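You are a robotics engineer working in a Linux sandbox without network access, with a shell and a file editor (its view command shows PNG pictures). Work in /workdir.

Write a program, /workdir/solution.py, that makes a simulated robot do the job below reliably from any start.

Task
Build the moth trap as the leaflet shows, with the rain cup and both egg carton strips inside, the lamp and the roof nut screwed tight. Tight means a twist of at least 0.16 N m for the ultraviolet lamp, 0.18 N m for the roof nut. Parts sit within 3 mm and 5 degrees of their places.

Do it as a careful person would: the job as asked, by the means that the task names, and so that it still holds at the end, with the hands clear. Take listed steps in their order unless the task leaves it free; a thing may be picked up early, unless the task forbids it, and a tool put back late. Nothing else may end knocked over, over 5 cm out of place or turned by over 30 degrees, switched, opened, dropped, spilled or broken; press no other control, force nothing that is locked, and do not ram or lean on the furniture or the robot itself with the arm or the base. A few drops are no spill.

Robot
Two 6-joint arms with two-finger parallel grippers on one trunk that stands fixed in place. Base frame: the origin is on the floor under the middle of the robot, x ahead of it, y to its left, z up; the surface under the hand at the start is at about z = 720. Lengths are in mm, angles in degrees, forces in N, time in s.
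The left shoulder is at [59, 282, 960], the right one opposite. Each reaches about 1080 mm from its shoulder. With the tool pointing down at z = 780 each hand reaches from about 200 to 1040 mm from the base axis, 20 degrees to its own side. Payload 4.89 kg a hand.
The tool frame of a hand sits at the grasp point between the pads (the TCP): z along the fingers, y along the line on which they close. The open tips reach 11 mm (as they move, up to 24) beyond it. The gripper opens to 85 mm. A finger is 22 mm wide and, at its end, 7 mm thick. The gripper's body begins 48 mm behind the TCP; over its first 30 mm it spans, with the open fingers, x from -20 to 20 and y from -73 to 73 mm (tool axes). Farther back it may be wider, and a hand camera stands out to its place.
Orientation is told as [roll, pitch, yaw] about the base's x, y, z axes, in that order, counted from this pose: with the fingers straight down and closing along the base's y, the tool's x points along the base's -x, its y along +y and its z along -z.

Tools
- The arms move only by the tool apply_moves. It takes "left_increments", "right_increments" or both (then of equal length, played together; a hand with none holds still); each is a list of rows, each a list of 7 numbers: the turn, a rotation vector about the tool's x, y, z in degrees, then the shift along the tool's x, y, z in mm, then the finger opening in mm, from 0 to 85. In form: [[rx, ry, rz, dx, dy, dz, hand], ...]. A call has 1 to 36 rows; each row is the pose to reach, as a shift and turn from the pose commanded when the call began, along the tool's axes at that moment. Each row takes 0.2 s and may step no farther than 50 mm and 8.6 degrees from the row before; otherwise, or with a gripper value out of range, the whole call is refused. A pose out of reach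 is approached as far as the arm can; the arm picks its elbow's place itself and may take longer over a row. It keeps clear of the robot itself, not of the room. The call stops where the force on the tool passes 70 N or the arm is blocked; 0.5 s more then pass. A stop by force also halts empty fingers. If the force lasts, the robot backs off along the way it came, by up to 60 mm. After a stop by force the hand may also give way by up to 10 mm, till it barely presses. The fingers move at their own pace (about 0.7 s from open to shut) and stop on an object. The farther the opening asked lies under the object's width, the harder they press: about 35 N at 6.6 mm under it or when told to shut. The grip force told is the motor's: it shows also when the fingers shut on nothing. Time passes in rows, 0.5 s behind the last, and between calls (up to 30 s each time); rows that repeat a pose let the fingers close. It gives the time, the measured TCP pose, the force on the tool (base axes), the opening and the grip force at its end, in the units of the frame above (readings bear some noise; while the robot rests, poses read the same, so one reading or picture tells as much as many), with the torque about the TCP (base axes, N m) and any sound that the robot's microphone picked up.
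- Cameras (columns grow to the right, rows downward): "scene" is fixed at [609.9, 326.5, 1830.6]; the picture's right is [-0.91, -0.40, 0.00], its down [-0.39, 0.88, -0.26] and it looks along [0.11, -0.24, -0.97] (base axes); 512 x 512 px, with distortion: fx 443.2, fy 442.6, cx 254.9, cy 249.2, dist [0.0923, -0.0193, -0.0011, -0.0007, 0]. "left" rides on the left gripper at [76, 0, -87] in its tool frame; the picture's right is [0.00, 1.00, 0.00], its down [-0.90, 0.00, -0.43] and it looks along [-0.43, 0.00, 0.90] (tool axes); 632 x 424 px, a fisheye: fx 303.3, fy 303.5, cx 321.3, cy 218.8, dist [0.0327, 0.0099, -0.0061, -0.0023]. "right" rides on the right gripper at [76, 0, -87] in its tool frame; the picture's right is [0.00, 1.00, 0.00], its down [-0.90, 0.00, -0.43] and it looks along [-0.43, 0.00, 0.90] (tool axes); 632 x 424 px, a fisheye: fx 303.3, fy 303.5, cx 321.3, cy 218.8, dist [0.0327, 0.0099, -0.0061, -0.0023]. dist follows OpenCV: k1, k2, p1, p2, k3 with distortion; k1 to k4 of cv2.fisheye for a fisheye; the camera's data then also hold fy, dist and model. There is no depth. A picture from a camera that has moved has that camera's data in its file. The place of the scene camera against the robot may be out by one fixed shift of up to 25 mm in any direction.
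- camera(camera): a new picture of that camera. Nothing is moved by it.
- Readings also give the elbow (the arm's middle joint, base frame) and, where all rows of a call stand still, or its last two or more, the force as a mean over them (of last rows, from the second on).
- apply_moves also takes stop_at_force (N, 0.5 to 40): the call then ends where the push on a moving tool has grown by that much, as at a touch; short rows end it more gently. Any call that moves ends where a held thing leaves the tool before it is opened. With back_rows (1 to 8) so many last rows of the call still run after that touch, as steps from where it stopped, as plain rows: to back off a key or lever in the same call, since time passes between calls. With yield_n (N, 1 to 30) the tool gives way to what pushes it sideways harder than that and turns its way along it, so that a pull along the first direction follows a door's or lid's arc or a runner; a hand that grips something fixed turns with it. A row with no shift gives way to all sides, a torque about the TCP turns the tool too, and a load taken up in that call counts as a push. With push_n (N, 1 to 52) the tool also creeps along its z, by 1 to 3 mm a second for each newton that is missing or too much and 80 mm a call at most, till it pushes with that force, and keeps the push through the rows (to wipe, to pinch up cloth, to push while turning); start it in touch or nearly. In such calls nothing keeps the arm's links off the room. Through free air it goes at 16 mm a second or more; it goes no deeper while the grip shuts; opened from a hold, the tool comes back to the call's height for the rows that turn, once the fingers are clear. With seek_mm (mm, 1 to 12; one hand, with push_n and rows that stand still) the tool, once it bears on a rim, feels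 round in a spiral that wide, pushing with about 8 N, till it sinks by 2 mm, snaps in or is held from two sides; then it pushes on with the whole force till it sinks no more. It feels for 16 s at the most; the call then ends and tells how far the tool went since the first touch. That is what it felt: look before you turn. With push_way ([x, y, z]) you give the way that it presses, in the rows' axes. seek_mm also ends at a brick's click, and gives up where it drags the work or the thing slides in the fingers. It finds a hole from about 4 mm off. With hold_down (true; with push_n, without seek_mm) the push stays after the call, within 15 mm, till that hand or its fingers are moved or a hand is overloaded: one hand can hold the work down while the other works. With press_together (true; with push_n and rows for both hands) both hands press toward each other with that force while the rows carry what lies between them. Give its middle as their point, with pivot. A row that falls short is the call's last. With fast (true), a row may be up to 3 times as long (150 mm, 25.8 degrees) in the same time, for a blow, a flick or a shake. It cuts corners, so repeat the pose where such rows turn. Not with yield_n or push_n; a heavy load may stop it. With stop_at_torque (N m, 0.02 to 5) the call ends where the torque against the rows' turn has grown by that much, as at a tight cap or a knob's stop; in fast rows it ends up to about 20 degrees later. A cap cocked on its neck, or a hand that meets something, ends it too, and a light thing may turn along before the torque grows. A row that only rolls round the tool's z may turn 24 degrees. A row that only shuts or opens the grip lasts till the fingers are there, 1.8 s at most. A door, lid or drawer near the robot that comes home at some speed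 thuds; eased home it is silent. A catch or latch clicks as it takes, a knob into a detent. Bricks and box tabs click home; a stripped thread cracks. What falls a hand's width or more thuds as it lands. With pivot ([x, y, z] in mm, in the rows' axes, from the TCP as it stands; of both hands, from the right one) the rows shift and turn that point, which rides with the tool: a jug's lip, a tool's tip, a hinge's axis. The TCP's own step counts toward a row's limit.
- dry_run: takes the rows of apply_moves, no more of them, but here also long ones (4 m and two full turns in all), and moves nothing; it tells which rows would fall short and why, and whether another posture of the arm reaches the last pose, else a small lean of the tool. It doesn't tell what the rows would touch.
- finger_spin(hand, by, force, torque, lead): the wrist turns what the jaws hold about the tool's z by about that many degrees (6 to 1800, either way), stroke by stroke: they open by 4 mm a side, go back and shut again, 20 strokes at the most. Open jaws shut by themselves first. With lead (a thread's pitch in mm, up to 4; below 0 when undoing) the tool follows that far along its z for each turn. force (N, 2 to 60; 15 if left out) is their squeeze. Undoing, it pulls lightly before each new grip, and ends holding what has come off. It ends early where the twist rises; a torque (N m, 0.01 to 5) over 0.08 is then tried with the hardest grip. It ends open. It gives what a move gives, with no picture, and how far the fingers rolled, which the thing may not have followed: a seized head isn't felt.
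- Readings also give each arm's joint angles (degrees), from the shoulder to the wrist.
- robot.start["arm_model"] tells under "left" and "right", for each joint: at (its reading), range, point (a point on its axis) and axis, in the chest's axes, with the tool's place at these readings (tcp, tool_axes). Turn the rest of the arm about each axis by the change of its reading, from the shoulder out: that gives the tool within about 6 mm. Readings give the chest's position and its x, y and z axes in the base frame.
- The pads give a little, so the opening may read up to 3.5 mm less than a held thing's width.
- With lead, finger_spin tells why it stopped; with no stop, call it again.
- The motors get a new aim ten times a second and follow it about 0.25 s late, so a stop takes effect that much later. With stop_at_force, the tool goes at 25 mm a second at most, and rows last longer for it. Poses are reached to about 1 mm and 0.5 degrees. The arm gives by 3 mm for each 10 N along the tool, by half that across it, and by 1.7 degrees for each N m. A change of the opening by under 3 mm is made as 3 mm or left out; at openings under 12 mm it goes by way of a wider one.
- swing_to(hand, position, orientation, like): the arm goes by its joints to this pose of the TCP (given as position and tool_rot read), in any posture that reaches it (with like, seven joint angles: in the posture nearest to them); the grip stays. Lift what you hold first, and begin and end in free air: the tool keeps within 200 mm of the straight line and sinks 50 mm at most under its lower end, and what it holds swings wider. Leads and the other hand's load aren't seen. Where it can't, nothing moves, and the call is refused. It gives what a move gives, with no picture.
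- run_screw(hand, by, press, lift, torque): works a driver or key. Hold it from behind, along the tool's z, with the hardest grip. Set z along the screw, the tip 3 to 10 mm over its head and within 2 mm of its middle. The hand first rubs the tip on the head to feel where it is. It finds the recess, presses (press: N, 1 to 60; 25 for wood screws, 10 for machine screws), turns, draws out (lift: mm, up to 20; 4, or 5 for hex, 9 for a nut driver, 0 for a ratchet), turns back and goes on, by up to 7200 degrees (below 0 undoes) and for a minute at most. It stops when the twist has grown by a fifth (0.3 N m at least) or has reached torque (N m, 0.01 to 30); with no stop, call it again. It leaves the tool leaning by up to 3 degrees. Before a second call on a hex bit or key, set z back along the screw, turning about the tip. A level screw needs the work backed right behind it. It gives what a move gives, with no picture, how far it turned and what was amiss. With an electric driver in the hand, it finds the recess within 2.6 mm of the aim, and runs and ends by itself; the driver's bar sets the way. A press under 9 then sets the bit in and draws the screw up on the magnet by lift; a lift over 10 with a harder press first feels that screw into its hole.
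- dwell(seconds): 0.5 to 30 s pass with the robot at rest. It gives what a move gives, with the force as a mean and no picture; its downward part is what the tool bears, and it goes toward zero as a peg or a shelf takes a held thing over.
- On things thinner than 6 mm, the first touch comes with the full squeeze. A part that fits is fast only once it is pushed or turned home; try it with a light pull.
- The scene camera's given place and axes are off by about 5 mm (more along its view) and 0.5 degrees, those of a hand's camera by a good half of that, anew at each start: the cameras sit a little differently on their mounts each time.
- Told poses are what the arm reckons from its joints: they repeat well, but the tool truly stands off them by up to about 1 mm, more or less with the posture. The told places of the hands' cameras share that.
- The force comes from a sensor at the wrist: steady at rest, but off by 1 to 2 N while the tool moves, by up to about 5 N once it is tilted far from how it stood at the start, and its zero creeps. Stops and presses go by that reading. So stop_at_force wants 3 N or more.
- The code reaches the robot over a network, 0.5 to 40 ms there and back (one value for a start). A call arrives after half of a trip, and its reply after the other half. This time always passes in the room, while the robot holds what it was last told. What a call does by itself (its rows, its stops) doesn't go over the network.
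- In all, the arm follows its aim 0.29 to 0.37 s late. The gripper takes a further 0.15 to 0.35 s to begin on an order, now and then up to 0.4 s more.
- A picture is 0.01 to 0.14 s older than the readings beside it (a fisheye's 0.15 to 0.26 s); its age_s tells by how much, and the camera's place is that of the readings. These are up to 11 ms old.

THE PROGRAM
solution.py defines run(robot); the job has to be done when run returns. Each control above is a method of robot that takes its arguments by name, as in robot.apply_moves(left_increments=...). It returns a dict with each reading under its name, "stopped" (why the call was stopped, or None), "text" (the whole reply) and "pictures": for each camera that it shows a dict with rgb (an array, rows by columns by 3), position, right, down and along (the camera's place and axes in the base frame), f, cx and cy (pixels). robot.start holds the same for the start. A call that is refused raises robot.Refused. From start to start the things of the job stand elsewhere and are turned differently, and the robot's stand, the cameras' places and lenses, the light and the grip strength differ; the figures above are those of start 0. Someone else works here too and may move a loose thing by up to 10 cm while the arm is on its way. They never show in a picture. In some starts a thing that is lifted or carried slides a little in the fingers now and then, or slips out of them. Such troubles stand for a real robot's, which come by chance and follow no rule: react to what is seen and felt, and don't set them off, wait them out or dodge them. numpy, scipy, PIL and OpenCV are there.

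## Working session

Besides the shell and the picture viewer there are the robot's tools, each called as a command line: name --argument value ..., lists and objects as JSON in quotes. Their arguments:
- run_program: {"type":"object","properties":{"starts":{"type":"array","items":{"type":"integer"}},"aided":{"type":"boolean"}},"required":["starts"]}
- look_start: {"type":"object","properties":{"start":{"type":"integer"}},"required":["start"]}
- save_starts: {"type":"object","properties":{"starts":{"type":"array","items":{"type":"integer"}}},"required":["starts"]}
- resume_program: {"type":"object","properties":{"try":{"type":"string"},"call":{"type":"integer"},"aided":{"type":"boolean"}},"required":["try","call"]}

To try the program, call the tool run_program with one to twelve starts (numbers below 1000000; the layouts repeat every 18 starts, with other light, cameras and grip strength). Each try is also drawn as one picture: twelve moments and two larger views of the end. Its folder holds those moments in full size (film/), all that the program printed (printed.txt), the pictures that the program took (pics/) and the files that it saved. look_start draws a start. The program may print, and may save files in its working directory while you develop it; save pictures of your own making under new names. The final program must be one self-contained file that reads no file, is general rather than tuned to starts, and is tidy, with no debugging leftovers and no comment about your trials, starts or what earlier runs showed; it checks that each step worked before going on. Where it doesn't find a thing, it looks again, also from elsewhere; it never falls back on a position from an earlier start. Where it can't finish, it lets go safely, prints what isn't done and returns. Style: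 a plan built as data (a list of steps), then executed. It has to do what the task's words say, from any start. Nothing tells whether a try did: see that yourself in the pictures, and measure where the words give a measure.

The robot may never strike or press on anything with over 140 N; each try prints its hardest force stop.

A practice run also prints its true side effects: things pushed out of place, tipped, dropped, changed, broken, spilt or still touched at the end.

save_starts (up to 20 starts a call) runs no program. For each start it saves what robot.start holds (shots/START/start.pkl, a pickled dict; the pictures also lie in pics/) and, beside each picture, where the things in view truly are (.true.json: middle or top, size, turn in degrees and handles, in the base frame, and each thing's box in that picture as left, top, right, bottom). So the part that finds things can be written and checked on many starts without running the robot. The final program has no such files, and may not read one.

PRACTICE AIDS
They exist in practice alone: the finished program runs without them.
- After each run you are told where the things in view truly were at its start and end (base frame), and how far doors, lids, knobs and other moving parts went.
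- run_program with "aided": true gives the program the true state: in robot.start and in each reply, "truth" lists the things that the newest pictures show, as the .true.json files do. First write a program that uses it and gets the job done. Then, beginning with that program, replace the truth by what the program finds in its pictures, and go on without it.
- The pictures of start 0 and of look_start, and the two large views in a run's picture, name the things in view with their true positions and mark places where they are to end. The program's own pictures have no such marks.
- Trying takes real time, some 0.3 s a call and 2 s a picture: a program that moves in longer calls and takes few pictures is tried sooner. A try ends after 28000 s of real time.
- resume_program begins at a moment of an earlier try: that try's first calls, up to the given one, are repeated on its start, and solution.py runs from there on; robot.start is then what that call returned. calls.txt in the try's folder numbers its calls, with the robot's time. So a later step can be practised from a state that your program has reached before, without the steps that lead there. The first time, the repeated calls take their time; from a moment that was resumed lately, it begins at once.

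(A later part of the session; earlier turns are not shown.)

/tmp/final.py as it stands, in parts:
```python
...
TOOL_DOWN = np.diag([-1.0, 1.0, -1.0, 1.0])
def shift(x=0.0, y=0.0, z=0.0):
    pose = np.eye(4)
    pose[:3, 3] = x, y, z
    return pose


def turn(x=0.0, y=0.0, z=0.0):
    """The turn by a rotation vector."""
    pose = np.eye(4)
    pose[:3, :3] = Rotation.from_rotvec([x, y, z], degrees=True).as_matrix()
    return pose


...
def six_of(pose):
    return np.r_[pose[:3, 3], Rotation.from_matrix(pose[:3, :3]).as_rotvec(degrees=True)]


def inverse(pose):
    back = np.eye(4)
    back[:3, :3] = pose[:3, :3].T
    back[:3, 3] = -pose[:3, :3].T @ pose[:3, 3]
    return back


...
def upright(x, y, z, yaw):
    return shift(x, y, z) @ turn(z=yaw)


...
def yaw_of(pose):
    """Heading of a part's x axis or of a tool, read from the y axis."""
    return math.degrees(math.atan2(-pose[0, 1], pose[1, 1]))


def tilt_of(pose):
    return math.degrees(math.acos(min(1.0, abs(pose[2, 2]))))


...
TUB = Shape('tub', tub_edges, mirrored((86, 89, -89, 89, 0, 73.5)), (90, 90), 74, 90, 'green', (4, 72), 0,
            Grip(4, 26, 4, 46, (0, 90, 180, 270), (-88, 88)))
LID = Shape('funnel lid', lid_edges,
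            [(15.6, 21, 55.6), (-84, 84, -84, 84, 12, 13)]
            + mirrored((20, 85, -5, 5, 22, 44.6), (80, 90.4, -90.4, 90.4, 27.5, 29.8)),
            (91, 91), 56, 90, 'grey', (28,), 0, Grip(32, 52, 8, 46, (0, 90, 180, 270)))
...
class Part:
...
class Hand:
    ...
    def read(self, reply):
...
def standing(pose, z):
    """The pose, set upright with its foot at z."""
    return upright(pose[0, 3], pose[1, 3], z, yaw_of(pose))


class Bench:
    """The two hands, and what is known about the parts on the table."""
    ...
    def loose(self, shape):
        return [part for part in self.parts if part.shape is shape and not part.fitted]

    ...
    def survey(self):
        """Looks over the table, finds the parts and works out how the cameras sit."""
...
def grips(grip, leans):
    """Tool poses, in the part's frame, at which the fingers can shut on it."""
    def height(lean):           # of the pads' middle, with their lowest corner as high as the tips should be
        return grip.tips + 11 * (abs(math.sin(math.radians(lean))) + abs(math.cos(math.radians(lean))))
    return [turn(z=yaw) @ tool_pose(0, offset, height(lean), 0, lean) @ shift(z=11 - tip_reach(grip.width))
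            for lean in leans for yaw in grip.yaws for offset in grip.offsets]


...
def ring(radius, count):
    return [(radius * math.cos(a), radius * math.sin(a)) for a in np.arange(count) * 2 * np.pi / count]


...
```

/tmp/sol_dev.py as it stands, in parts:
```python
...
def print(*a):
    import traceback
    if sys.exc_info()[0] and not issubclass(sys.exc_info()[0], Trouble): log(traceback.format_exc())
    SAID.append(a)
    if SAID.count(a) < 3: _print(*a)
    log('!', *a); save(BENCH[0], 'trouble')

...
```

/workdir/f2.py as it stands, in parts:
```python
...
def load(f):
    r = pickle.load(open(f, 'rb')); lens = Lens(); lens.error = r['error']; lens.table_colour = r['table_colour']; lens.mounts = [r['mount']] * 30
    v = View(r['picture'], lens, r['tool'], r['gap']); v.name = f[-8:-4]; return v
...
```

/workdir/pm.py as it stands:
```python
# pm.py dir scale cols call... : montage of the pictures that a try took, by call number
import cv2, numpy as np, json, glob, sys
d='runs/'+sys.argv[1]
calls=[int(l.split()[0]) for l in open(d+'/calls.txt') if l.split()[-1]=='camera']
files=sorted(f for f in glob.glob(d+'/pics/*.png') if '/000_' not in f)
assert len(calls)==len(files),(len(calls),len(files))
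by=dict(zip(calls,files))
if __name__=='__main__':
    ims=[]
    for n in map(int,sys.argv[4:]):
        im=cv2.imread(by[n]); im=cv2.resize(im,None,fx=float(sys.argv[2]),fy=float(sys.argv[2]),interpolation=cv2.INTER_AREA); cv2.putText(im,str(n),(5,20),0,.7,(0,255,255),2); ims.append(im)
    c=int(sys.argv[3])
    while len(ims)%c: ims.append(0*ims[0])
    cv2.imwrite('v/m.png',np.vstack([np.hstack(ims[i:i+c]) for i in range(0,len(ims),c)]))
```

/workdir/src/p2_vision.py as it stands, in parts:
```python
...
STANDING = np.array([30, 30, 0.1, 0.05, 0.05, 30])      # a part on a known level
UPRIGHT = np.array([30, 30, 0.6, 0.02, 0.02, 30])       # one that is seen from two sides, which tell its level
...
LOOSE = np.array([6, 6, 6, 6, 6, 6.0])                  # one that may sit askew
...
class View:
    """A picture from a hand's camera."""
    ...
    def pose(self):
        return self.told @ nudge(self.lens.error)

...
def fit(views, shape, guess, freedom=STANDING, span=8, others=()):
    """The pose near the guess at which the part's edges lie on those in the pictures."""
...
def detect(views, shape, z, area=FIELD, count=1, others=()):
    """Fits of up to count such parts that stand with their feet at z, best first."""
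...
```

```bash
cd /workdir && cat src/p1*.py src/p3*.py | head -700
```

```text
"""Builds the moth trap of the leaflet with two arms and their hand cameras.

The parts are found by colour and measured by fitting their edges in the pictures.  The
job is a list of steps (see make_plan); each step is checked, and tried again if it failed.
Lengths are in mm, angles in degrees, forces in N; poses are 4 x 4 matrices in the base frame.
"""
import math
import re
from dataclasses import dataclass, field, replace
from functools import lru_cache
from itertools import product
from typing import Callable, Optional

import cv2
import numpy as np
from scipy.ndimage import binary_fill_holes, gaussian_filter1d
from scipy.spatial.transform import Rotation


class Trouble(Exception):
    """Something did not go as it should; the step may be tried again."""


class Lost(Trouble):
    """A part is not where it should be; it is marked to be looked for."""

    def __init__(self, part, words):
        super().__init__(f'the {part.shape.name} {words}')
        part.lost = True


# ---------------------------------------------------------------- poses

TOOL_DOWN = np.diag([-1.0, 1.0, -1.0, 1.0])


def shift(x=0.0, y=0.0, z=0.0):
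    pose = np.eye(4)
    pose[:3, 3] = x, y, z
    return pose


def turn(x=0.0, y=0.0, z=0.0):
    """The turn by a rotation vector."""
    pose = np.eye(4)
    pose[:3, :3] = Rotation.from_rotvec([x, y, z], degrees=True).as_matrix()
    return pose


def nudge(six):
    return shift(*six[:3]) @ turn(*six[3:])


def six_of(pose):
    return np.r_[pose[:3, 3], Rotation.from_matrix(pose[:3, :3]).as_rotvec(degrees=True)]


def inverse(pose):
    back = np.eye(4)
    back[:3, :3] = pose[:3, :3].T
    back[:3, 3] = -pose[:3, :3].T @ pose[:3, 3]
    return back


def carried(pose, points):
    return points @ pose[:3, :3].T + pose[:3, 3]


def upright(x, y, z, yaw):
    return shift(x, y, z) @ turn(z=yaw)


def tool_pose(x, y, z, yaw, lean=0.0):
    """Fingers down and the camera looking towards yaw; lean tips the fingers that way too."""
    return upright(x, y, z, yaw) @ turn(y=-lean) @ TOOL_DOWN


def yaw_of(pose):
    """Heading of a part's x axis or of a tool, read from the y axis."""
    return math.degrees(math.atan2(-pose[0, 1], pose[1, 1]))


def tilt_of(pose):
    return math.degrees(math.acos(min(1.0, abs(pose[2, 2]))))


def twist_and_tip(tool):
    """A tool's attitude as a turn about the vertical, and the rotation vector that then tips it."""
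    axis = np.cross([0, 0, -1], tool[:3, 2])
    tip = axis * tilt_of(tool) / max(1e-9, np.linalg.norm(axis))
    return yaw_of(turn(*-tip) @ tool), tip


def wrap(angle, period=360.0):
    return (angle + period / 2) % period - period / 2


def apart(a, b):
    """Level distance between two poses."""
    return math.hypot(*(a[:2, 3] - b[:2, 3]))


# ---------------------------------------------------------------- shapes of the parts

# An edge sample is a row: point, tangent, outward direction, cue.  A cue tells how the
# inside differs from the outside, as weights on log RGB of which any one may hold.
ANY, DARK, GREY, GREEN, YELLOW, RED, PURPLE = range(7)
_LIGHT, _COOL = np.full(3, 0.2), np.array([-1.0, 0.0, 1.0])
CUES = np.array([[_LIGHT, -_LIGHT, _COOL / 2, -_COOL / 2],
                 [-_LIGHT * 2] * 4,
                 [_COOL, _COOL, _LIGHT, _LIGHT],
                 [[-1, 1, 0]] * 4,
                 [[0.5, 0.5, -1]] * 4,
                 [[1, -1, 0]] * 4,
                 [[0, -1, 1]] * 4])


def segment(a, b, outward, cue, spacing=3.5):
    a, b = np.array(a, float), np.array(b, float)
    length = np.linalg.norm(b - a)
    count = max(2, round(length / spacing))
    along = (np.arange(count)[:, None] + 0.5) / count
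    return np.c_[a + along * (b - a), np.tile(np.r_[(b - a) / length, outward, cue], (count, 1))]


def circle(radius, z, cue):
    angle = np.linspace(0, 2 * np.pi, int(14 + 1.3 * radius), endpoint=False)
    c, s, zero = np.cos(angle), np.sin(angle), 0 * angle
    return np.c_[radius * c, radius * s, zero + z, -s, c, zero, c, s, zero, zero + cue]


def drum_sides(radius, z0, z1, eye, cue):
    """The two straight outlines of an upright cylinder."""
    distance = math.hypot(eye[0], eye[1])
    if distance < 1.6 * radius:
        return np.zeros((0, 10))
    middle, half = math.atan2(eye[1], eye[0]), math.acos(radius / distance)
    normals = [np.array([math.cos(a), math.sin(a), 0]) for a in (middle - half, middle + half)]
    return np.vstack([segment(radius * n + [0, 0, z0], radius * n + [0, 0, z1], n, cue, 2.5) for n in normals])


def drum_outline(radius, z0, z1, eye, cue):
    """The whole outline of an upright cylinder."""
    top, foot = circle(radius, z1, cue), circle(radius, z0, cue)
    facing = top[:, 6:8] @ eye[:2] > radius
    return np.vstack([top[facing != (eye[2] > z1)], foot[facing != (eye[2] < z0)],
                      drum_sides(radius, z0 + 1, z1 - 1, eye, cue) if z1 - z0 > 5 else top[:0]])


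def block_outline(box, eye, cue, trim):
    """The outline of a box (x0, x1, y0, y1, z0, z1), without the last bit at the corners."""
    span = np.reshape(box, (3, 2)).astype(float)
    facing = np.c_[eye < span[:, 0], eye > span[:, 1]]
    edges = [np.zeros((0, 10))]
    for axis, u, v in ((0, 1, 2), (1, 0, 2), (2, 0, 1)):
        for i, j in ((0, 0), (0, 1), (1, 0), (1, 1)):
            if facing[u, i] == facing[v, j] or span[axis, 1] - span[axis, 0] < 3 * trim:
                continue
            ends, outward = np.zeros((2, 3)), np.zeros(3)
            ends[:, axis], ends[:, u], ends[:, v] = span[axis] + [trim, -trim], span[u, i], span[v, j]
            outward[u], outward[v] = 2 * i - 1, 2 * j - 1
            edges.append(segment(*ends, outward, cue))
    return np.vstack(edges)


def repeated(edges_of, eye, angles):
    """The edges of one sector of a part, turned to each of the angles."""
    out = []
    for angle in angles:
        spin = turn(z=angle)[:3, :3]
        edges = np.vstack(edges_of(spin.T @ eye))
        out.append(np.c_[(edges[:, :9].reshape(-1, 3) @ spin.T).reshape(-1, 9), edges[:, 9]])
    return np.vstack(out)


def tub_edges(eye):
    return block_outline((-89.6, 89.6, -89.6, 89.6, 0, 74), eye, GREEN, 7)


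def fence_edges(eye):
    def half(_):
        long_sides = [segment((s * 16, y, 8), (s * 52, y, 8), (0, 1, 0), ANY) for s in (-1, 1) for y in (29.5, 70.5)]
        return long_sides + [segment((s * 57.5, 35, 8), (s * 57.5, 65, 8), (s, 0, 0), ANY) for s in (-1, 1)]
    return repeated(half, eye, (0, 180))


def lid_edges(eye):
    def quarter(e):
        edges = []
        for s in (-1, 1):
            edges.append(segment((78.7, s * 9, 30.3), (78.7, s * 75, 30.3), (-1, 0, 0), DARK, 4.5))
            if e[0] < 88:
                edges.append(segment((91, s * 9, 30.3), (91, s * 87, 30.3), (1, 0, 0), DARK, 6))
            if s * e[1] < 5:
                edges.append(segment((32, s * 5.4, 45), (70, s * 5.4, 45), (0, s, 0), DARK))
            elif s * e[1] > 9:
                edges.append(segment((32, s * 5.4, 21.3), (55, s * 5.4, 21.3), (0, s, 0), DARK))
        return edges
    hub = circle(16, 56, DARK)
    return np.vstack([repeated(quarter, eye, (0, 90, 180, 270)), hub[hub[:, 6:8] @ eye[:2] < 16],
                      circle(6.9, 56, DARK)])


CONES = (-36, 0, 36)        # where they stand along a strip


def strip_edges(eye):
    from_above = eye[2] > 0.5 * np.linalg.norm(eye)

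    def half(e):
        edges = [np.zeros((0, 10))]
        if e[1] > 18 and (from_above or e[2] < 0):
            edges.append(segment((-50, 17.8, 10.3 * from_above), (50, 17.8, 10.3 * from_above), (0, 1, -1), ANY, 5))
        for x in CONES:
            if (e[1] < 8) == (e[2] > 38.5):
                edges.append(segment((x - 7, 8.5, 38.5), (x + 7, 8.5, 38.5), (0, 1, 1), ANY, 2))
            if e[0] < x + 28:
                edges.append(segment((x + 8.8, -7, 38.5), (x + 8.8, 7, 38.5), (1, 0, 1), ANY, 2.5))
            for s in (-1, 1):
                if e[1] > 15 and (s * x <= 0 or not from_above):
                    top, neck, foot = [(x + s * u, v, z) for u, v, z in ((9, 8.8, 37), (11.5, 11.5, 24.4), (16.8, 16.7, 10.3))]
                    edges += [segment(top, neck, (s, 0, 0), ANY), segment(neck, foot, (s, 0, 0), ANY)]
        return edges
    return np.vstack([block_outline((-55, 55, -17.8, 17.8, 0, 10.3), eye, GREY, 3.5), repeated(half, eye, (0, 180))])


def cup_edges(eye):
    if eye[2] > 70:
        foot = drum_sides(11.9, 2, 15, eye, YELLOW)
    else:
        foot = np.vstack([drum_outline(11.9, 0, 17, eye, YELLOW), circle(3.5, 0, DARK)])
    return np.vstack([drum_outline(17.9, 18, 34, eye, YELLOW), circle(14, 34, DARK), foot])


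def nut_edges(eye):
    return np.vstack([drum_outline(13.8, 6, 16, eye, RED), circle(3.2, 16, DARK)])


def roof_edges(eye):
    return np.vstack([drum_outline(80, 0, 3, eye, GREY), circle(17, 20, ANY), drum_sides(17, 6, 18, eye, ANY),
                      circle(3.2, 20, DARK)])


def lamp_edges(eye):
    return np.vstack([drum_sides(12.2, 30, 76, eye, PURPLE), circle(13.9, 92, ANY), circle(13.9, 78.5, ANY),
                      drum_sides(13.9, 80, 91, eye, ANY), circle(12.2, 27.7, ANY), drum_sides(13.9, 14, 26, eye, ANY),
                      drum_sides(2.8, 96, 119, eye, ANY)])


def vane_edges(eye):
    edges = block_outline((-28.5, 28.5, -1.55, 1.55, 0, 96), eye, GREY, 4)
    edges[edges[:, 5] != 0, 9] = ANY        # its faces may lie in shade
    return edges


def row_edges(eye):
    """The four vanes as they stand in their rack."""
    return np.vstack([vane_edges(eye - [0, y, 0]) + np.r_[0, y, np.zeros(8)] for y in RACK_SLOTS])


def rack_edges(_):
    """The slots and the socket in the rack's top."""
    edges = [circle(7, 24, DARK) + np.r_[0, RACK_SOCKET, np.zeros(8)]]
    for y, s in [(y, s) for y in RACK_SLOTS for s in (-1, 1)]:
        edges += [segment((-26, y + s * 1.9, 24), (26, y + s * 1.9, 24), (0, s, 0), DARK),
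                  segment((s * 29.7, y - 1, 24), (s * 29.7, y + 1, 24), (s, 0, 0), DARK, 0.7)]
    return np.vstack(edges)


def pad_edges(_):
    """The pads of the open gripper, in the tool frame."""
    edges = []
    for s in (-1, 1):
        edges += [segment((-10.7, s * 42.55, -20), (-10.7, s * 42.55, 2), (-1, 0, 0), DARK, 1.8),
                  segment((-7, s * 42.55, 10.08), (8, s * 42.55, 10.08), (0, 0, 1), DARK, 1.4),
                  segment((11, s * 43, 6.85), (11, s * 48, 6.85), (0, 0, 1), ANY, 0.6),
                  segment((11, s * 49.17, -3), (11, s * 49.17, 5.5), (0, s, 0), ANY, 1.2),
                  segment((11, s * 44.13, -25), (11, s * 44.13, 5), (0, -s, 0), ANY, 2.6),
                  segment((11, s * 44.3, -27.12), (11, s * 48.3, -27.12), (0, 0, -1), ANY, 0.7)]
    return np.vstack(edges)


@dataclass
class Grip:
    """How a kind of part is held."""
    width: float                # of the part between the pads
    opening: float              # of the fingers before and after
    squeeze: float              # how far under the width they are sent
    tips: float                 # height of the finger tips on the part
    yaws: tuple = tuple(range(0, 360, 15))
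    offsets: tuple = (0,)       # of the fingers from the part's middle, along the line on which they close


@dataclass(eq=False)
class Shape:
    """A kind of part.  Its frame lies in the middle of its foot, with z up."""
    name: str
    edges: Callable             # gives its edge samples, as seen from a point
    solids: list                # boxes (x0, x1, y0, y1, z0, z1) and cylinders (radius, z0, z1)
    half: tuple = (0, 0)        # half its length and width; one number: its radius
    height: float = 0
    period: float = 0           # the turn after which it looks the same; 0: round
    colour: str = 'grey'
    levels: tuple = ()          # heights at which that colour fills its outline
    stands: float = 0           # how far over the table its foot is at first
    grip: Optional[Grip] = None
    coloured: tuple = ()        # the solids that have the colour, if not all have
    deck: float = 0             # the height of a flat top that other parts can stand on
    proof: float = 0.55         # the share of its edges that a picture must show


def mirrored(*boxes):
    return [b for x0, x1, y0, y1, z0, z1 in boxes for b in (
        (x0, x1, y0, y1, z0, z1), (-x1, -x0, y0, y1, z0, z1), (y0, y1, x0, x1, z0, z1), (y0, y1, -x1, -x0, z0, z1))]


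TUB = Shape('tub', tub_edges, mirrored((86, 89, -89, 89, 0, 73.5)), (90, 90), 74, 90, 'green', (4, 72), 0,
            Grip(4, 26, 4, 46, (0, 90, 180, 270), (-88, 88)))
LID = Shape('funnel lid', lid_edges,
            [(15.6, 21, 55.6), (-84, 84, -84, 84, 12, 13)]
            + mirrored((20, 85, -5, 5, 22, 44.6), (80, 90.4, -90.4, 90.4, 27.5, 29.8)),
            (91, 91), 56, 90, 'grey', (28,), 0, Grip(32, 52, 8, 46, (0, 90, 180, 270)))
STRIP = Shape('egg carton strip', strip_edges,
              [(-54, 54, -17, 17, 0.5, 7.5)]
              + [(x - w, x + w, -w, w, 0, z) for x in CONES for w, z in ((7.8, 38), (10.5, 24), (12, 14))],
              (55, 18), 40, 180, 'grey', (8,), 0, Grip(22.3, 26, 22.3, 30, (90, 270)), proof=0.46)
CUP = Shape('rain cup', cup_edges, [(11.3, 0.5, 19), (17.3, 18.5, 33.5)], (18,), 34, 0, 'yellow', (20, 33), 0, Grip(36, 52, 3, 16))
NUT = Shape('roof nut', nut_edges, [(13.3, 6.5, 15.5)], (14,), 16, 0, 'red', (7, 15), 0, Grip(28, 46, 8, 4.5))
ROOF = Shape('rain roof', roof_edges, [(79.4, 0.3, 2.6), (16.5, 2, 19.6)], (80,), 20, 0, 'grey', (2,), 0,
             Grip(34, 54, 7, 5), deck=3)
LAMP = Shape('ultraviolet lamp', lamp_edges, [(6, 0.5, 13), (13.4, 12.5, 27.3), (11.7, 27, 79), (13.4, 79, 91.6), (2.3, 91, 122)],
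             (14,), 122, 0, 'purple', (36, 62), 12, Grip(28, 42, 8, 70), ((12, 28, 78),))
VANE = Shape('vane', vane_edges, [(-28, 28, -1.2, 1.2, 0, 95.5)], (28.5, 1.5), 96, 180, 'grey', (26, 88), 6,
             Grip(3, 22, 3, 58, (0, 180)), proof=0.6)
RACK_SLOTS, RACK_SOCKET = (-36, 6, 48, 90), -88       # where the vanes and the lamp stand along the rack
RACK = Shape('vane rack', rack_edges, [(-35, 35, -109, 109, 0, 23)], (36, 110), 24, 360, deck=24, proof=0.4)
BY_ITS_EDGES = Grip(57, 66, 8, 58, (90, 270))          # how a fallen vane is held
BY_ANY_CONE = replace(STRIP.grip, offsets=CONES)       # how a fallen strip is held,
PINCHED = Grip(25, 28, 25, 29, (90, 270), (-36, 36))   # how where there is little room beside it,
CROSSWISE = Grip(37, 56, 5, 0)                         # and how where its cones cannot be reached
END_FOR_END = shift(z=VANE.height) @ turn(x=180)       # a vane is the same either way up
ROW = Shape('row of vanes', row_edges, [(-28, 28, y - 1.2, y + 1.2, 0, 95.5) for y in RACK_SLOTS])
FENCES = Shape('fences', fence_edges, TUB.solids)
PADS = Shape('finger pads', pad_edges, [])


@dataclass(eq=False)
class Part:
    shape: Shape
    pose: np.ndarray
    fitted: bool = False        # it sits in its place in the trap
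    lost: bool = False          # it has to be looked for
    fallen: bool = False        # it does not stand upright on the table or in its rack
    origin: np.ndarray = None   # where it last stood
    hold: Optional[Grip] = None                     # how it is held while fallen, if not in the usual way
    failed: list = field(default_factory=list)      # tool poses at which it was not got hold of

    @property
    def top(self):
        return self.pose[2, 3] + self.shape.height

    @property
    def bottom(self):
        return carried(self.pose, corners(self.shape.solids))[:, 2].min() - 0.4

    @property
    def middle(self):
        return (self.pose @ shift(z=self.shape.height / 2))[:3, 3]

    @property
    def grip(self):
        return self.hold if self.fallen and self.hold else self.shape.grip


def level_distance(half, points):
    """How far points lie outside a rectangle or circle about the origin; below 0 inside."""
    if len(half) == 1:
        return np.hypot(points[..., 0], points[..., 1]) - half[0]
    beyond = np.abs(points[..., :2]) - half
    return np.linalg.norm(np.maximum(beyond, 0), axis=-1) + np.minimum(beyond.max(-1), 0)


def lattice(*spans, spacing):
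    axes = [np.linspace(low, high, 1 + math.ceil((high - low) / spacing)) for low, high in spans]
    return np.stack(np.meshgrid(*axes, indexing='ij'), -1).reshape(-1, len(spans))


def corners(solids):
    """Points whose hull is that of the solids."""
    return np.vstack([lattice(*np.reshape(solid, (3, 2)), spacing=999) if len(solid) == 6 else
                      np.vstack([circle(solid[0], z, ANY)[::2, :3] for z in solid[1:]]) for solid in solids])


def grown(solids, margin):
    return [np.add(solid, margin * np.array([-1, 1] * 3 if len(solid) == 6 else [1, -1, 1])) for solid in solids]


def footprint(half, pose):
    """Points that cover a rectangle or circle about this pose."""
    length, width = half[0], half[-1]
    points = lattice((-length, length), (-width, width), (0, 0), spacing=12)
    if len(half) == 1:
        points *= (length / np.maximum(np.linalg.norm(points, axis=1), length))[:, None]
    return carried(pose, points)


def room_around(points, parts):
    """The least level distance by which points that come down from above miss these parts."""
    room = 100.0
    for part in parts:
        local = carried(inverse(part.pose), points)
        for solid in part.shape.solids:
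            low = local[local[:, 2] < solid[-1] + 4]
            if len(low):
                span = np.reshape(solid[:4], (2, 2)) if len(solid) == 6 else np.array([[-solid[0], solid[0]]])
                room = min(room, level_distance(np.diff(span)[:, 0] / 2, low[:, :2] - span.mean(1)).min())
    return room


def tip_reach(gap):
    """How far the finger tips reach beyond the TCP at this opening."""
    sine = 0.649 - (85 - gap) / 114.3
    return 10.5 + 57.15 * (math.sqrt(1 - sine * sine) - 0.761)


def gripper_solids(gap):
    half, tip = gap / 2, tip_reach(gap)
    solids = [(-22, 22, -78, 78, -120, -45)]
    for x, inner, outer, z0, z1 in ((12, half - 1, half + 13, tip - 40, tip + 1), (20, half - 6, 78, -60, tip - 36)):
        solids += [(-x, x, inner, outer, z0, z1), (-x, x, -outer, -inner, z0, z1)]
    return solids


def finger_tips(gap):
    """Points on the ends of the fingers, in the tool frame."""
    tips = lattice((-11, 11), (gap / 2, gap / 2 + 8), (tip_reach(gap), tip_reach(gap)), spacing=6)
    return np.vstack([tips, tips * [1, -1, 1]])


@lru_cache(maxsize=None)
def gripper_points(gap, spacing=11):
    """Points on the fingers, knuckles, body, camera and wrist, in the tool frame."""
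    half, tip = gap / 2, tip_reach(gap)
    slices = ((11, half, half + 9, tip - 20), (12, half, half + 12, tip - 32), (20, half - 6, half + 31, tip - 43),
              (20, 0, min(73, half + 38), -48), (20, 40, 73, -72))
    links = np.vstack([lattice((-x, x), (inner, outer), (z, z), spacing=spacing) for x, inner, outer, z in slices])
    wrist = [circle(48 + 12 * (z < -180), z, ANY)[::4, :3] for z in range(-90, -300, -25)]
    return np.vstack([finger_tips(gap), links, links * [1, -1, 1], lattice((-62, 42), (-42, 42), (-74, -74), spacing=14),
                      lattice((56, 102), (-24, 24), (-72, -72), spacing=12), *wrist])


def hidden(eye, points, pose, solids):
    """Which of the points these solids hide from the eye."""
    back = inverse(pose)
    eye = carried(back, eye)
    way = carried(back, points) - eye
    way[np.abs(way) < 1e-9] = 1e-9
    end = 1 - 0.6 / np.linalg.norm(way, axis=1)
    covered = np.zeros(len(points), bool)
    for solid in solids:
        if len(solid) == 6:
            t0, t1 = (np.array(solid[0::2]) - eye) / way, (np.array(solid[1::2]) - eye) / way
            enter, leave = np.minimum(t0, t1).max(1), np.maximum(t0, t1).min(1)
        else:
            radius, z0, z1 = solid
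            a, b = (way[:, :2] ** 2).sum(1), way[:, :2] @ eye[:2]
            root = np.sqrt(np.maximum(b * b - a * (eye[:2] @ eye[:2] - radius ** 2), 0))
            t0, t1 = (z0 - eye[2]) / way[:, 2], (z1 - eye[2]) / way[:, 2]
            enter = np.maximum((-b - root) / a, np.minimum(t0, t1))
            leave = np.minimum((-b + root) / a, np.maximum(t0, t1))
        covered |= (enter < leave) & (leave > 0) & (enter < end)
    return covered



# ---------------------------------------------------------------- moving

MOST_STRETCH, MOST_ROLL = 808, 165  # what is asked at most of an arm's two long links, and of its wrist
MOST_LEAN, MOST_ROWS = 58, 36       # of the tool; of a call


class Hand:
    """One arm with its gripper and camera."""

    def __init__(self, robot, side):
        self.robot, self.side = robot, side
        self.sign = 1 if side == 'left' else -1
        self.shoulder = np.array([60.0, 420.0 * self.sign, 960.0])     # on the axis of its first joint
        self.lens = Lens()
        self.load = None            # the part that it holds
        self.grasp = None           # that part's pose in the tool frame
        self.grasp_seen = None      # and the pose that its edges show there
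        self.source = None          # the tool's pose at which that part is where it came from
        self.opening = 85.0         # the opening last asked for
        self.read(robot.start)

    def read(self, reply):
        roll, pitch, yaw = reply[self.side + '_tool_rot']
        self.pose = upright(*reply[self.side + '_position'], yaw) @ turn(y=pitch) @ turn(x=roll) @ TOOL_DOWN
        self.gap = reply[self.side + '_finger_gap']
        self.grip_force = reply[self.side + '_finger_force']
        self.force = np.array(reply[self.side + '_force'])
        self.torque = np.array(reply[self.side + '_torque'])
        self.stopped = reply.get('stopped')
        if self.load:
            self.load.pose = self.pose @ self.grasp

    def call(self, control, **arguments):
        try:
            reply = getattr(self.robot, control)(**arguments)
        except self.robot.Refused as refusal:
            raise Trouble(f'the robot refused {control}: {refusal}') from refusal
        self.read(reply)
        if self.load and (self.grip_force < 4 or self.gap < 0.4 * self.load.grip.width):
            part, self.load = self.load, None
            part.fallen = True
            raise Lost(part, 'slipped out of the fingers')
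        return reply

    def note_load(self, part, tool, seen):
        self.load, self.source = part, tool
        self.grasp, self.grasp_seen = inverse(tool) @ part.pose, inverse(tool) @ seen

    def note_slide(self, drop):
        """Notes that the load hangs so much lower in the fingers than it did."""
        slide = inverse(self.pose) @ shift(z=-drop) @ self.pose
        self.grasp, self.grasp_seen = slide @ self.grasp, slide @ self.grasp_seen
        self.source = shift(z=drop) @ self.source
        self.load.pose = self.pose @ self.grasp

    def wrist(self, pose):
        """The wrist's three joints at this pose of the tool, from the tool inwards."""
        along = pose[:3, 2]
        first = pose[:3, 3] - 242 * along
        x, y, _ = first - self.shoulder
        heading = math.atan2(y, x) + self.sign * math.asin(min(1, 138 / math.hypot(x, y)))
        sideways = np.array([-math.sin(heading), math.cos(heading), 0])
        ahead = np.cross(along, sideways)
        second = first - 100 * ahead / np.linalg.norm(ahead)
        return first, second, second + 138 * self.sign * sideways

    def posture(self, pose):
        """How far the arm is stretched and the wrist is rolled at this pose of the tool."""
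        first, second, third = self.wrist(pose)
        roll = math.atan2(np.cross(first - second, pose[:3, 0]) @ pose[:3, 2], (second - first) @ pose[:3, 0])
        return np.linalg.norm(third - self.shoulder), math.degrees(roll)

    def underside(self, pose):
        """Points under the wrist and the forearm at this pose of the tool."""
        first, second, third = self.wrist(pose)
        span = np.linalg.norm(third - self.shoulder)
        elbow = (third + self.shoulder) / 2 + [0, 0, math.sqrt(max(0, 410 ** 2 - span ** 2 / 4))]
        line = np.vstack([np.linspace(a, b, count) for a, b, count in ((first, second, 3), (second, third, 4), (third, elbow, 10))])
        return (line[:, None] + lattice((-36, 36), (-36, 36), (-42, -42), spacing=36)).reshape(-1, 3)

    def reaches(self, pose, spare=0):
        stretch, roll = self.posture(pose)
        return stretch <= MOST_STRETCH - spare and abs(roll) <= MOST_ROLL - spare

    def drawn_in(self, pose, most=MOST_STRETCH):
        """The pose, shifted level towards the shoulder as far as the arm needs."""
        way = (self.shoulder - pose[:3, 3]) * [1, 1, 0]
        for _ in range(100):
            if self.posture(pose)[0] <= most:
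                break
            pose = shift(*(4 * way / np.linalg.norm(way))) @ pose
        return pose

    def path(self, target, step):
        """Poses on the way to the target: straight as far as the arm reaches, and turning as the wrist allows."""
        start = self.pose
        (stretch, roll), (last_stretch, last_roll) = self.posture(start), self.posture(target)
        (twist, tip), (last_twist, last_tip) = twist_and_tip(start), twist_and_tip(target)
        swing = last_roll - roll + wrap(last_twist - twist - last_roll + roll)
        way = (target - start)[:3, 3]

        def pose_at(share):
            attitude = turn(*(tip + share * (last_tip - tip))) @ tool_pose(0, 0, 0, twist + share * swing)
            return self.drawn_in(shift(*(start[:3, 3] + share * way)) @ attitude, max(MOST_STRETCH, stretch, last_stretch) + 2)
        count = max(1, math.ceil(np.linalg.norm(way) / step), math.ceil((abs(swing) + np.linalg.norm(last_tip - tip)) / 8))
        for count in range(count, 4 * count, 2):
            poses = [pose_at(share) for share in np.arange(count + 1) / count]
            if np.linalg.norm(np.diff(np.array(poses)[:, :3, 3], axis=0), axis=1).max() < 49:
                break
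        return poses[1:]

    def play(self, poses, **options):
        """Runs through the poses in one call."""
        steps = [six_of(inverse(self.pose) @ pose) for pose in poses]
        rows = [[*map(float, step[3:]), *map(float, step[:3]), float(self.opening)] for step in steps]
        return self.call('apply_moves', **{self.side + '_increments': rows}, **options)

    def move(self, target, step=45.0, **options):
        """Goes straight to the target; tells whether it went all the way."""
        for _ in range(8):
            poses = self.path(target, step)
            self.play((poses + [target])[:MOST_ROWS], **options)
            if self.stopped or len(poses) < MOST_ROWS:
                break
        return not self.stopped

    def go(self, target, step=45.0, **options):
        """Goes straight to the target, which must lie in free air."""
        for _ in range(2):
            if not self.move(target, step, **options):
                raise Trouble(f'the {self.side} arm was stopped: {self.stopped}')
            if np.linalg.norm((self.pose - target)[:3, 3]) < 4:
                return
        raise Trouble(f'the {self.side} arm fell short of its aim')

    def sink(self, target):
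        """Goes down to a target among things, slowly enough to stop at a touch."""
        self.go(target, 10, stop_at_force=12)

    def rise(self, height, step=30.0):
        self.go(self.drawn_in(shift(z=height) @ self.pose), step)

    def set_opening(self, opening):
        self.opening = opening
        self.play([self.pose] * 2)

    def look(self):
        picture = self.robot.camera(camera=self.side)['pictures'][self.side]
        return View(picture, self.lens, self.pose, self.gap)
```

save_starts --starts '[100]'

```text
shots/100: start.pkl, pics/000_scene.true.json, pics/000_right.true.json, pics/000_left.true.json
```

```bash
cd /workdir && grep -n camera runs/056_start100/calls.txt | head -20 | tr '\n' ';'; echo; cat dev_hooks.py | head -150; ls runs/056_start100
```

```text
3:3 2.1 s camera;6:6 6.4 s camera;8:8 11.9 s camera;12:12 18.7 s camera;16:16 24.8 s camera;19:19 29.1 s camera;21:21 34.6 s camera;23:23 37.7 s camera;26:26 64.8 s camera;29:29 67.3 s camera;33:33 73.6 s camera;41:41 91.9 s camera;43:43 95.0 s camera;48:48 105.2 s camera;51:51 107.7 s camera;56:56 119.2 s camera;60:60 126.6 s camera;63:63 131.5 s camera;68:68 142.3 s camera;71:71 144.8 s camera;


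# ================================================================ development only
import pickle, time, os, sys
np.set_printoptions(precision=2, suppress=True, linewidth=200)
LOG = open('log.txt', 'w'); CALLS = [0]
def log(*a):
    LOG.write(' '.join(str(x) for x in a) + '\n'); LOG.flush()
_call = Hand.call
def _logged(self, control, **kw):
    CALLS[0] += 1
    short = {k: (f'{len(v)}r {np.round(v[-1], 1).tolist()}' if k.endswith('increments') else v) for k, v in kw.items()}
    try: return _call(self, control, **kw)
    finally: _report(self, control, short, self.last)
_read = Hand.read
def _rd(self, reply):
    self.last = reply; _read(self, reply)
Hand.read = _rd
def _report(self, control, short, r):
    std = ('time_s', 'left_', 'right_', 'chest')
    extra = [l for l in r['text'].split('\n') if l and not l.startswith(std) and 'joints allow' not in l]
    log(f'#{CALLS[0]} t{r["time_s"]:.0f} {control[:6]} {short} -> p{self.pose[:3,3]} rot{np.array(r[self.side+"_tool_rot"])} F{self.force} T{self.torque} gap{self.gap} gf{r[self.side+"_finger_force"]}', '; '.join(extra))
Hand.call = _logged
_vinit = View.__init__
def _view(self, picture, lens, tool, gap):
    _vinit(self, picture, lens, tool, gap); self.picture = picture
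View.__init__ = _view
def _looked(self):
    CALLS[0] += 1
    r = self.robot.camera(camera=self.side); self.truth = r.get('truth')
    v = View(r['pictures'][self.side], self.lens, self.pose, self.gap); v.name = f'{CALLS[0]:03d}{self.side[0]}'
    pickle.dump(dict(truth=self.truth, picture=v.picture, tool=self.pose, gap=self.gap, side=self.side, error=self.lens.error, mount=self.lens.mount, table_colour=self.lens.table_colour), open(v.name + '.pkl', 'wb'))
    log(f'#{CALLS[0]} look {v.name}')
    return v
Hand.look = _looked

_fit = fit
def fit(views, shape, guess, freedom=STANDING, span=8, others=()):
    f = _fit(views, shape, guess, freedom, span, others)
    who = sys._getframe(1).f_code.co_name
    if who not in ('<genexpr>', '<listcomp>', 'look', 'detect', 'detect_fallen', 'detect_vanes'):
        log(f'     fit {who[:6]}{len(views)} {shape.name.split()[-1]} s{f.support:.2f}/{f.count} at {f.pose[:3,3].round(1)} yaw {yaw_of(f.pose):.1f} d{six_of(inverse(guess) @ f.pose).round(1)}')
        FITS.append((views[-1].name, shape.name, f.pose)); pickle.dump(FITS, open('fits.pkl', 'wb'))
    return f
_slide = Hand.note_slide
def _slid(self, drop):
    log('! slid', round(drop, 1)); _slide(self, drop)
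Hand.note_slide = _slid
_lower = lower
def lower(hand, home, force):
    r = _lower(hand, home, force); log('   left', force, six_of(inverse(home) @ hand.load.pose).round(1), 'F', hand.force, 'T', hand.torque, bool(hand.stopped)); return r
def tell(hand, *names):
    log('! truth', [(t['name'].split()[-1], t['centre'], t['yaw'], t['tilt']) for t in getattr(hand, 'truth', None) or [] if any(t['name'].endswith(n) for n in names)])
FITS = []; BENCH = []
_binit = Bench.__init__
def _bi(self, robot):
    _binit(self, robot); BENCH.append(self)
Bench.__init__ = _bi
SHAPES = {s.name: s for s in (TUB, LID, STRIP, CUP, NUT, ROOF, LAMP, VANE, RACK)}
def save(b, name):
    st = dict(calls=CALLS[0], table=b.table, room=b.table_room, parts=[(p.shape.name, p.pose, p.fitted, p.lost, p.fallen, p.origin) for p in b.parts],
              hands=[(h.lens.error, h.lens.table_colour, h.lens.mount if h.lens.mounts else None, h.opening, b.parts.index(h.load) if h.load else None, (h.grasp, h.grasp_seen)) for h in b.hands])
    pickle.dump(st, open(f'state_{CALLS[0]}.pkl', 'wb')); log('=====', name, 'state', CALLS[0])
def restore(b, path):
    st = pickle.load(open(path, 'rb')); b.table, b.table_room = st['table'], st['room']; CALLS[0] = st['calls']
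    b.parts = [Part(SHAPES[n], *r) for n, *r in st['parts']]
    for h, (e, c, m, o, l, g) in zip(b.hands, st['hands']):
        h.lens.error, h.lens.table_colour, h.lens.mounts, h.opening, h.load, (h.grasp, h.grasp_seen) = e, c, [m] * 20, o, None if l is None else b.parts[l], g
_print = print; SAID = []
def print(*a):
    import traceback
    if sys.exc_info()[0] and not issubclass(sys.exc_info()[0], Trouble): log(traceback.format_exc())
    SAID.append(a)
    if SAID.count(a) < 3: _print(*a)
    log('!', *a); save(BENCH[0], 'trouble')

_install = install
def install(b, seat):
    _install(b, seat); save(b, seat.shape.name)

_locate = Bench.locate
def _loc(self, views, part, x, y):
    t = time.time(); save(self, 'locate'); r = _locate(self, views, part, x, y)
    log('! locate', part.shape.name, r, 'fallen' * part.fallen, part.middle.round(1), 'tilt', round(math.degrees(math.acos(min(1, part.pose[2, 2])))), f'{time.time() - t:.0f}s')
    tell(self.nearest_hand(shift(x, y)), part.shape.name)
    if r: FITS.append((views[-1].name, part.shape.name, part.pose)); pickle.dump(FITS, open('fits.pkl', 'wb'))
    return r
Bench.locate = _loc
_drag = drag_out
def drag_out(b, part):
    log('! drag', part.shape.name); _drag(b, part)
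_choose = choose_grip
def choose_grip(b, part, options, goal, hands=None):
    t = time.time(); r = _choose(b, part, options, goal, hands)
    if part.fallen:
        end = r and best_pose(b, r[0], part, inverse(r[1]), goal)[1]
        log('! choose', part.grip.opening, len(options), len(goal.poses), f'{time.time() - t:.0f}s', r and (r[0].side, 'lean', round(tilt_of(part.pose @ r[1])), round(tilt_of(end @ r[1])), 'to', end[:3, 3].round(), round(tilt_of(end))))
    return r
calls.txt
film
film.png
pics
printed.txt
solution.py
```

```bash
cd /workdir && cat > rp2.py <<'E'
# replay of a final-build try: survey calibration from its own pictures
import glob, json, os, pickle, cv2, sys
src = sys.argv[3] if len(sys.argv) > 3 else 'src'
exec(''.join(open(f).read() for f in sorted(glob.glob(f'/workdir/{src}/p*.py'))))
np.set_printoptions(precision=2, suppress=True, linewidth=200)
class R:
    start = {f'{s}_{k}': v for s, y in (('left', 500), ('right', -500)) for k, v in dict(tool_rot=[0, 0, 0], position=[480, y, 1020], finger_gap=85, finger_force=0, force=[0, 0, 0], torque=[0, 0, 0]).items()}
def told_of(p):
    told = shift(*p['position']); told[:3, :3] = Rotation.from_matrix(np.c_[p['right'], p['down'], p['along']]).as_matrix(); return told
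class Replay:
    def __init__(self, run, mounts):
        d = '/workdir/runs/' + run
        calls = [int(l.split()[0]) for l in open(d + '/calls.txt') if l.split()[-1] == 'camera']
        self.files = dict(zip(calls, sorted(f for f in glob.glob(d + '/pics/*.png') if '/000_' not in f)))
        self.calls = calls; self.b = b = Bench(R)
        for h in b.hands: h.lens.mounts = [mounts[h.side]] * 500
        it = iter(calls)
        b.look_from = lambda hand, place: self.view(next(it))
        b.survey()
    def view(self, call, gap=85):
        f = self.files[call]
        p = json.load(open(f[:-3] + 'json')); p['rgb'] = cv2.imread(f)[:, :, ::-1]
        lens = self.b.hands['right' in f].lens
        v = View(p, lens, told_of(p) @ inverse(lens.mount), gap); v.name = str(call); return v
def mounts_of(n):
    st = pickle.load(open(f'/workdir/shots/{n}/start.pkl', 'rb')); out = {}
    for s in ('left', 'right'):
        r, p, y = st[s + '_tool_rot']
        out[s] = inverse(upright(*st[s + '_position'], y) @ turn(y=p) @ turn(x=r) @ TOOL_DOWN) @ told_of(st['pictures'][s])
    return out
E
cat > t100.py <<'E'
exec(open('/workdir/rp2.py').read())
m = mounts_of(100); print(m)
r = Replay('056_start100', m); b = r.b
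for h in b.hands: print(h.side, h.lens.error)
print(b.table)
for p in b.parts: print(p.shape.name, p.pose[:3,3], round(yaw_of(p.pose),1))
pickle.dump(dict(table=b.table, room=b.table_room, parts=[(p.shape.name,p.pose) for p in b.parts], lens=[(h.lens.error,h.lens.table_colour,h.lens.mount) for h in b.hands]), open('/tmp/s100.pkl','wb'))
tub = b.loose(TUB)[0]
for c in (194,197):
    v = r.view(c); print(c, v.tool[:3,3], yaw_of(v.tool), tilt_of(v.tool))
vs=[r.view(194), r.view(197)]
f = detect(vs, TUB, b.table, (600,900,-100,200))[0]
f = fit(vs, TUB, f.pose, UPRIGHT, 3.5); print('tub', f.pose[:3,3], yaw_of(f.pose), f.support)
home = standing(f.pose, f.pose[2,3]) @ shift(z=48)
views=[r.view(222,52), r.view(225), r.view(227)]
for n in (1,2,3):
    for g in [turn(*tip) for tip in [(0, 0)] + ring(2, 4)] + [shift(*aside, 3) for aside in ring(5, 4)]:
        g2 = fit(views[:n], LID, home @ g, LOOSE, 3.5)
        print(n, round(g2.support,2), g2.count, six_of(inverse(home) @ g2.pose), Part(LID,g2.pose).middle - Part(LID,home).middle)
E
time python t100.py
```

```text
{'left': array([[ -0.  ,  -0.9 ,  -0.43,  76.65],
       [  1.  ,  -0.  ,  -0.  ,  -0.9 ],
       [  0.  ,  -0.43,   0.9 , -87.17],
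       [  0.  ,   0.  ,   0.  ,   1.  ]]), 'right': array([[ -0.  ,  -0.9 ,  -0.43,  75.8 ],
       [  1.  ,  -0.  ,  -0.  ,  -0.9 ],
       [  0.  ,  -0.43,   0.9 , -86.9 ],
       [  0.  ,   0.  ,   0.  ,   1.  ]])}
left [-2.64  3.1  -1.27 -0.17 -0.03 -0.16]
right [-0.97  0.1   5.33 -0.03  0.    0.13]
719.2503763627547
tub [817.26  62.18 719.25] 23.4
funnel lid [967.81 345.58 719.25] 41.4
rain roof [ 809.69 -180.85  719.25] 2.5
rain cup [ 641.47 -282.51  719.25] 0.7
roof nut [ 662.57 -175.21  719.25] 0.3
ultraviolet lamp [644.54 249.88 731.25] 0.0
egg carton strip [ 774.51 -390.81  719.25] -1.7
egg carton strip [634.06  34.3  719.25] 107.9
vane [660.15 300.15 725.25] -17.9
vane [673.06 340.11 725.25] -17.9
vane [685.97 380.08 725.25] -17.9
vane [698.88 420.05 725.25] -17.9
vane rack [671.21 334.41 719.25] -17.9
194 [832.18  63.25 932.88] 8.236321646263022 7.96116427696743
197 [743.47  50.22 883.15] 8.221501356016264 7.806362258821561
tub [744.76  50.28 718.98] 7.899398519949628 0.8309352517985612
1 0.55 165 [ 0.68  1.54 -0.4   0.09 -0.6   0.7 ] [ 0.18  1.53 -0.41]
1 0.51 142 [ 1.03 -0.88 -2.54  3.19 -1.23  0.75] [ 0.77 -2.36 -2.59]
1 0.53 161 [ 0.66  1.57 -0.36  0.11 -0.57  0.7 ] [ 0.17  1.55 -0.36]
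1 0.54 163 [ 0.67  1.57 -0.38  0.1  -0.58  0.7 ] [ 0.18  1.55 -0.38]
1 0.43 129 [ 0.97  0.68 -1.13  1.09 -1.15  0.72] [ 0.39  0.2  -1.14]
1 0.15 42 [ 4.39 -1.26  4.03 -1.4  -1.29 -1.96] [ 3.82 -0.04  4.02]
1 0.52 144 [ 0.63  1.76 -0.3  -0.08 -0.53  0.66] [ 0.13  1.83 -0.3 ]
1 0.32 97 [-2.81 -0.21  1.43 -1.05 -1.85  0.04] [-3.72 -0.21  1.41]
1 0.71 213 [ 0.36 -7.4   0.66 -1.69 -0.05  0.58] [ 1.23 -6.47  0.65]
2 0.44 239 [ 1.26  1.38 -0.94 -0.   -0.62  0.61] [ 0.76  1.5  -0.94]
2 0.36 191 [ 1.18  0.74 -1.11  1.09 -1.31  0.82] [ 0.52  0.27 -1.12]
2 0.43 234 [ 1.48  1.29 -1.24 -0.05 -0.65  0.63] [ 0.97  1.46 -1.25]
2 0.46 253 [ 1.19  1.42 -0.84  0.04 -0.61  0.63] [ 0.69  1.5  -0.84]
2 0.47 247 [ 0.96  1.41 -0.53  0.43 -0.82  0.78] [ 0.39  1.27 -0.53]
2 0.15 80 [ 5.11 -0.55  2.93 -0.98 -0.73  0.03] [4.72 0.59 2.93]
2 0.39 206 [ 1.11  1.9  -0.59 -1.12 -0.57  0.28] [ 0.49  2.54 -0.6 ]
2 0.23 114 [-2.61 -1.05  1.17 -1.11 -1.98 -0.13] [-3.47 -1.    1.15]
2 0.64 351 [ 0.8  -7.56  0.54 -1.57  0.07  0.46] [ 1.76 -6.61  0.53]
3 0.5 382 [ 1.11  1.49 -0.77  0.17 -0.56  0.68] [ 0.64  1.51 -0.77]
3 0.47 338 [ 1.12  1.04 -0.88  0.8  -0.85  0.96] [ 0.61  0.74 -0.88]
3 0.5 380 [ 1.13  1.46 -0.81  0.16 -0.56  0.68] [ 0.66  1.49 -0.82]
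3 0.5 382 [ 1.1   1.49 -0.76  0.16 -0.54  0.68] [ 0.64  1.52 -0.76]
3 0.49 368 [ 1.03  1.5  -0.67  0.22 -0.57  0.67] [ 0.55  1.48 -0.67]
3 0.21 159 [ 5.84 -1.04  2.75 -1.97 -1.75  0.09] [4.95 0.61 2.72]
3 0.41 304 [ 0.76  3.35 -0.06 -0.87 -0.19  0.57] [ 0.14  3.84 -0.07]
3 0.23 161 [-2.92 -2.23  1.55 -2.12 -1.87 -0.74] [-3.63 -1.71  1.52]
3 0.79 573 [ 0.7  -7.82  0.34 -0.03  0.14  0.71] [ 1.83 -7.63  0.34]
real	0m23.832s
user	0m24.854s
sys	0m0.177s
```

```bash
cd /workdir && cat > t100b.py <<'E'
exec(open('/workdir/rp2.py').read())
m = mounts_of(100)
r = Replay('056_start100', m); b = r.b
home = upright(744.76, 50.28, 718.98, 7.9)
for c in (179,182,186,194,197,211,227,230,232,234):
    v = r.view(c, 32 if c==211 else 85)
    if c==211:
        v.held = Part(LID, v.tool @ inverse(grips(LID.grip,(8,))[0]))
    fs=[fit([v], TUB, home@shift(0,dy), STANDING, 5) for dy in (-12,-8,-4,0,4)]
    f=max(fs,key=lambda f:f.score)
    print(c, v.tool[:3,3], round(yaw_of(v.tool)), round(tilt_of(v.tool),1), 'tub', f.pose[:3,3], round(yaw_of(f.pose),1), round(f.support,2), f.count)
for c in (200,203,207,211,215,222):
    v = r.view(c, 32 if 205<c<220 else 52)
    g = {200:upright(967.81,345.58,719.25,41.4),203:upright(967.81,345.58,719.25,41.4),207:upright(967.81,345.58,719.25,41.4),222:home@shift(0,-7.8,48)}.get(c)
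    if g is None: g = v.tool @ grasp
    f = fit([v], LID, g, LOOSE, 8)
    if c==207: grasp = inverse(v.tool)@f.pose
    print(c, v.tool[:3,3], round(yaw_of(v.tool),1), round(tilt_of(v.tool),1), 'lid', f.pose[:3,3], round(yaw_of(f.pose),1), round(tilt_of(f.pose),1), round(f.support,2), f.count, 'in tool', (inverse(v.tool)@f.pose)[:3,3])
E
time python t100b.py; python pm.py 056_start100 1 2 194 197 211 215
```

```text
179 [837.51  24.67 899.36] 8 0.2 tub [760.33  50.23 718.98] -2.9 0.08 10
182 [789.52 -67.41 837.21] 9 0.5 tub [779.21  52.28 718.98] 9.1 0.16 24
186 [789.52 -66.88 790.01] 8 0.2 tub [745.89  42.09 718.98] 8.7 0.18 11
194 [832.18  63.25 932.88] 8 8.0 tub [746.18  50.22 718.92] 7.9 0.98 108
197 [743.47  50.22 883.15] 8 7.8 tub [744.66  50.41 719.01] 8.0 1.0 168
211 [805.67 251.36 898.62] 8 8.1 tub [746.22  49.48 718.97] 8.1 0.93 56
227 [817.68 171.39 937.  ] 8 8.4 tub [750.28  38.22 719.01] 8.7 0.67 89
230 [745.06  49.66 994.31] -26 0.3 tub [744.31  43.97 718.98] 8.6 0.51 95
232 [744.64  49.89 994.76] 44 0.1 tub [744.17  44.89 718.98] 8.5 0.5 94
234 [744.62  50.82 995.65] -96 0.1 tub [744.11  38.05 718.98] 8.7 0.5 94
200 [982.35 404.45 899.58] 41.3 8.1 lid [969.73 346.32 718.64] 41.4 0.1 0.9 243 in tool [ 73.02 -35.36 172.32]
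203 [968.13 345.77 821.02] 41.8 8.2 lid [968.34 346.55 718.65] 41.5 0.1 0.97 286 in tool [ 13.88   0.64 101.42]
207 [967.5  346.26 789.89] 41.3 8.0 lid [968.33 347.05 719.42] 41.5 0.1 0.92 218 in tool [ 8.62 -0.14 69.95]
211 [805.67 251.36 898.62] 8.0 8.1 lid [807.01 251.64 828.15] 8.2 0.2 0.84 199 in tool [ 8.59 -0.11 69.95]
215 [744.    49.5  869.07] 8.0 8.1 lid [745.36  49.84 798.58] 8.3 0.2 0.88 209 in tool [ 8.6  -0.14 69.98]
222 [744.88  49.77 877.61] 7.7 8.4 lid [746.13  42.51 767.54] 8.6 0.0 0.95 261 in tool [ 15.75  -6.6  108.98]
real	0m23.255s
user	0m24.286s
sys	0m0.156s
```

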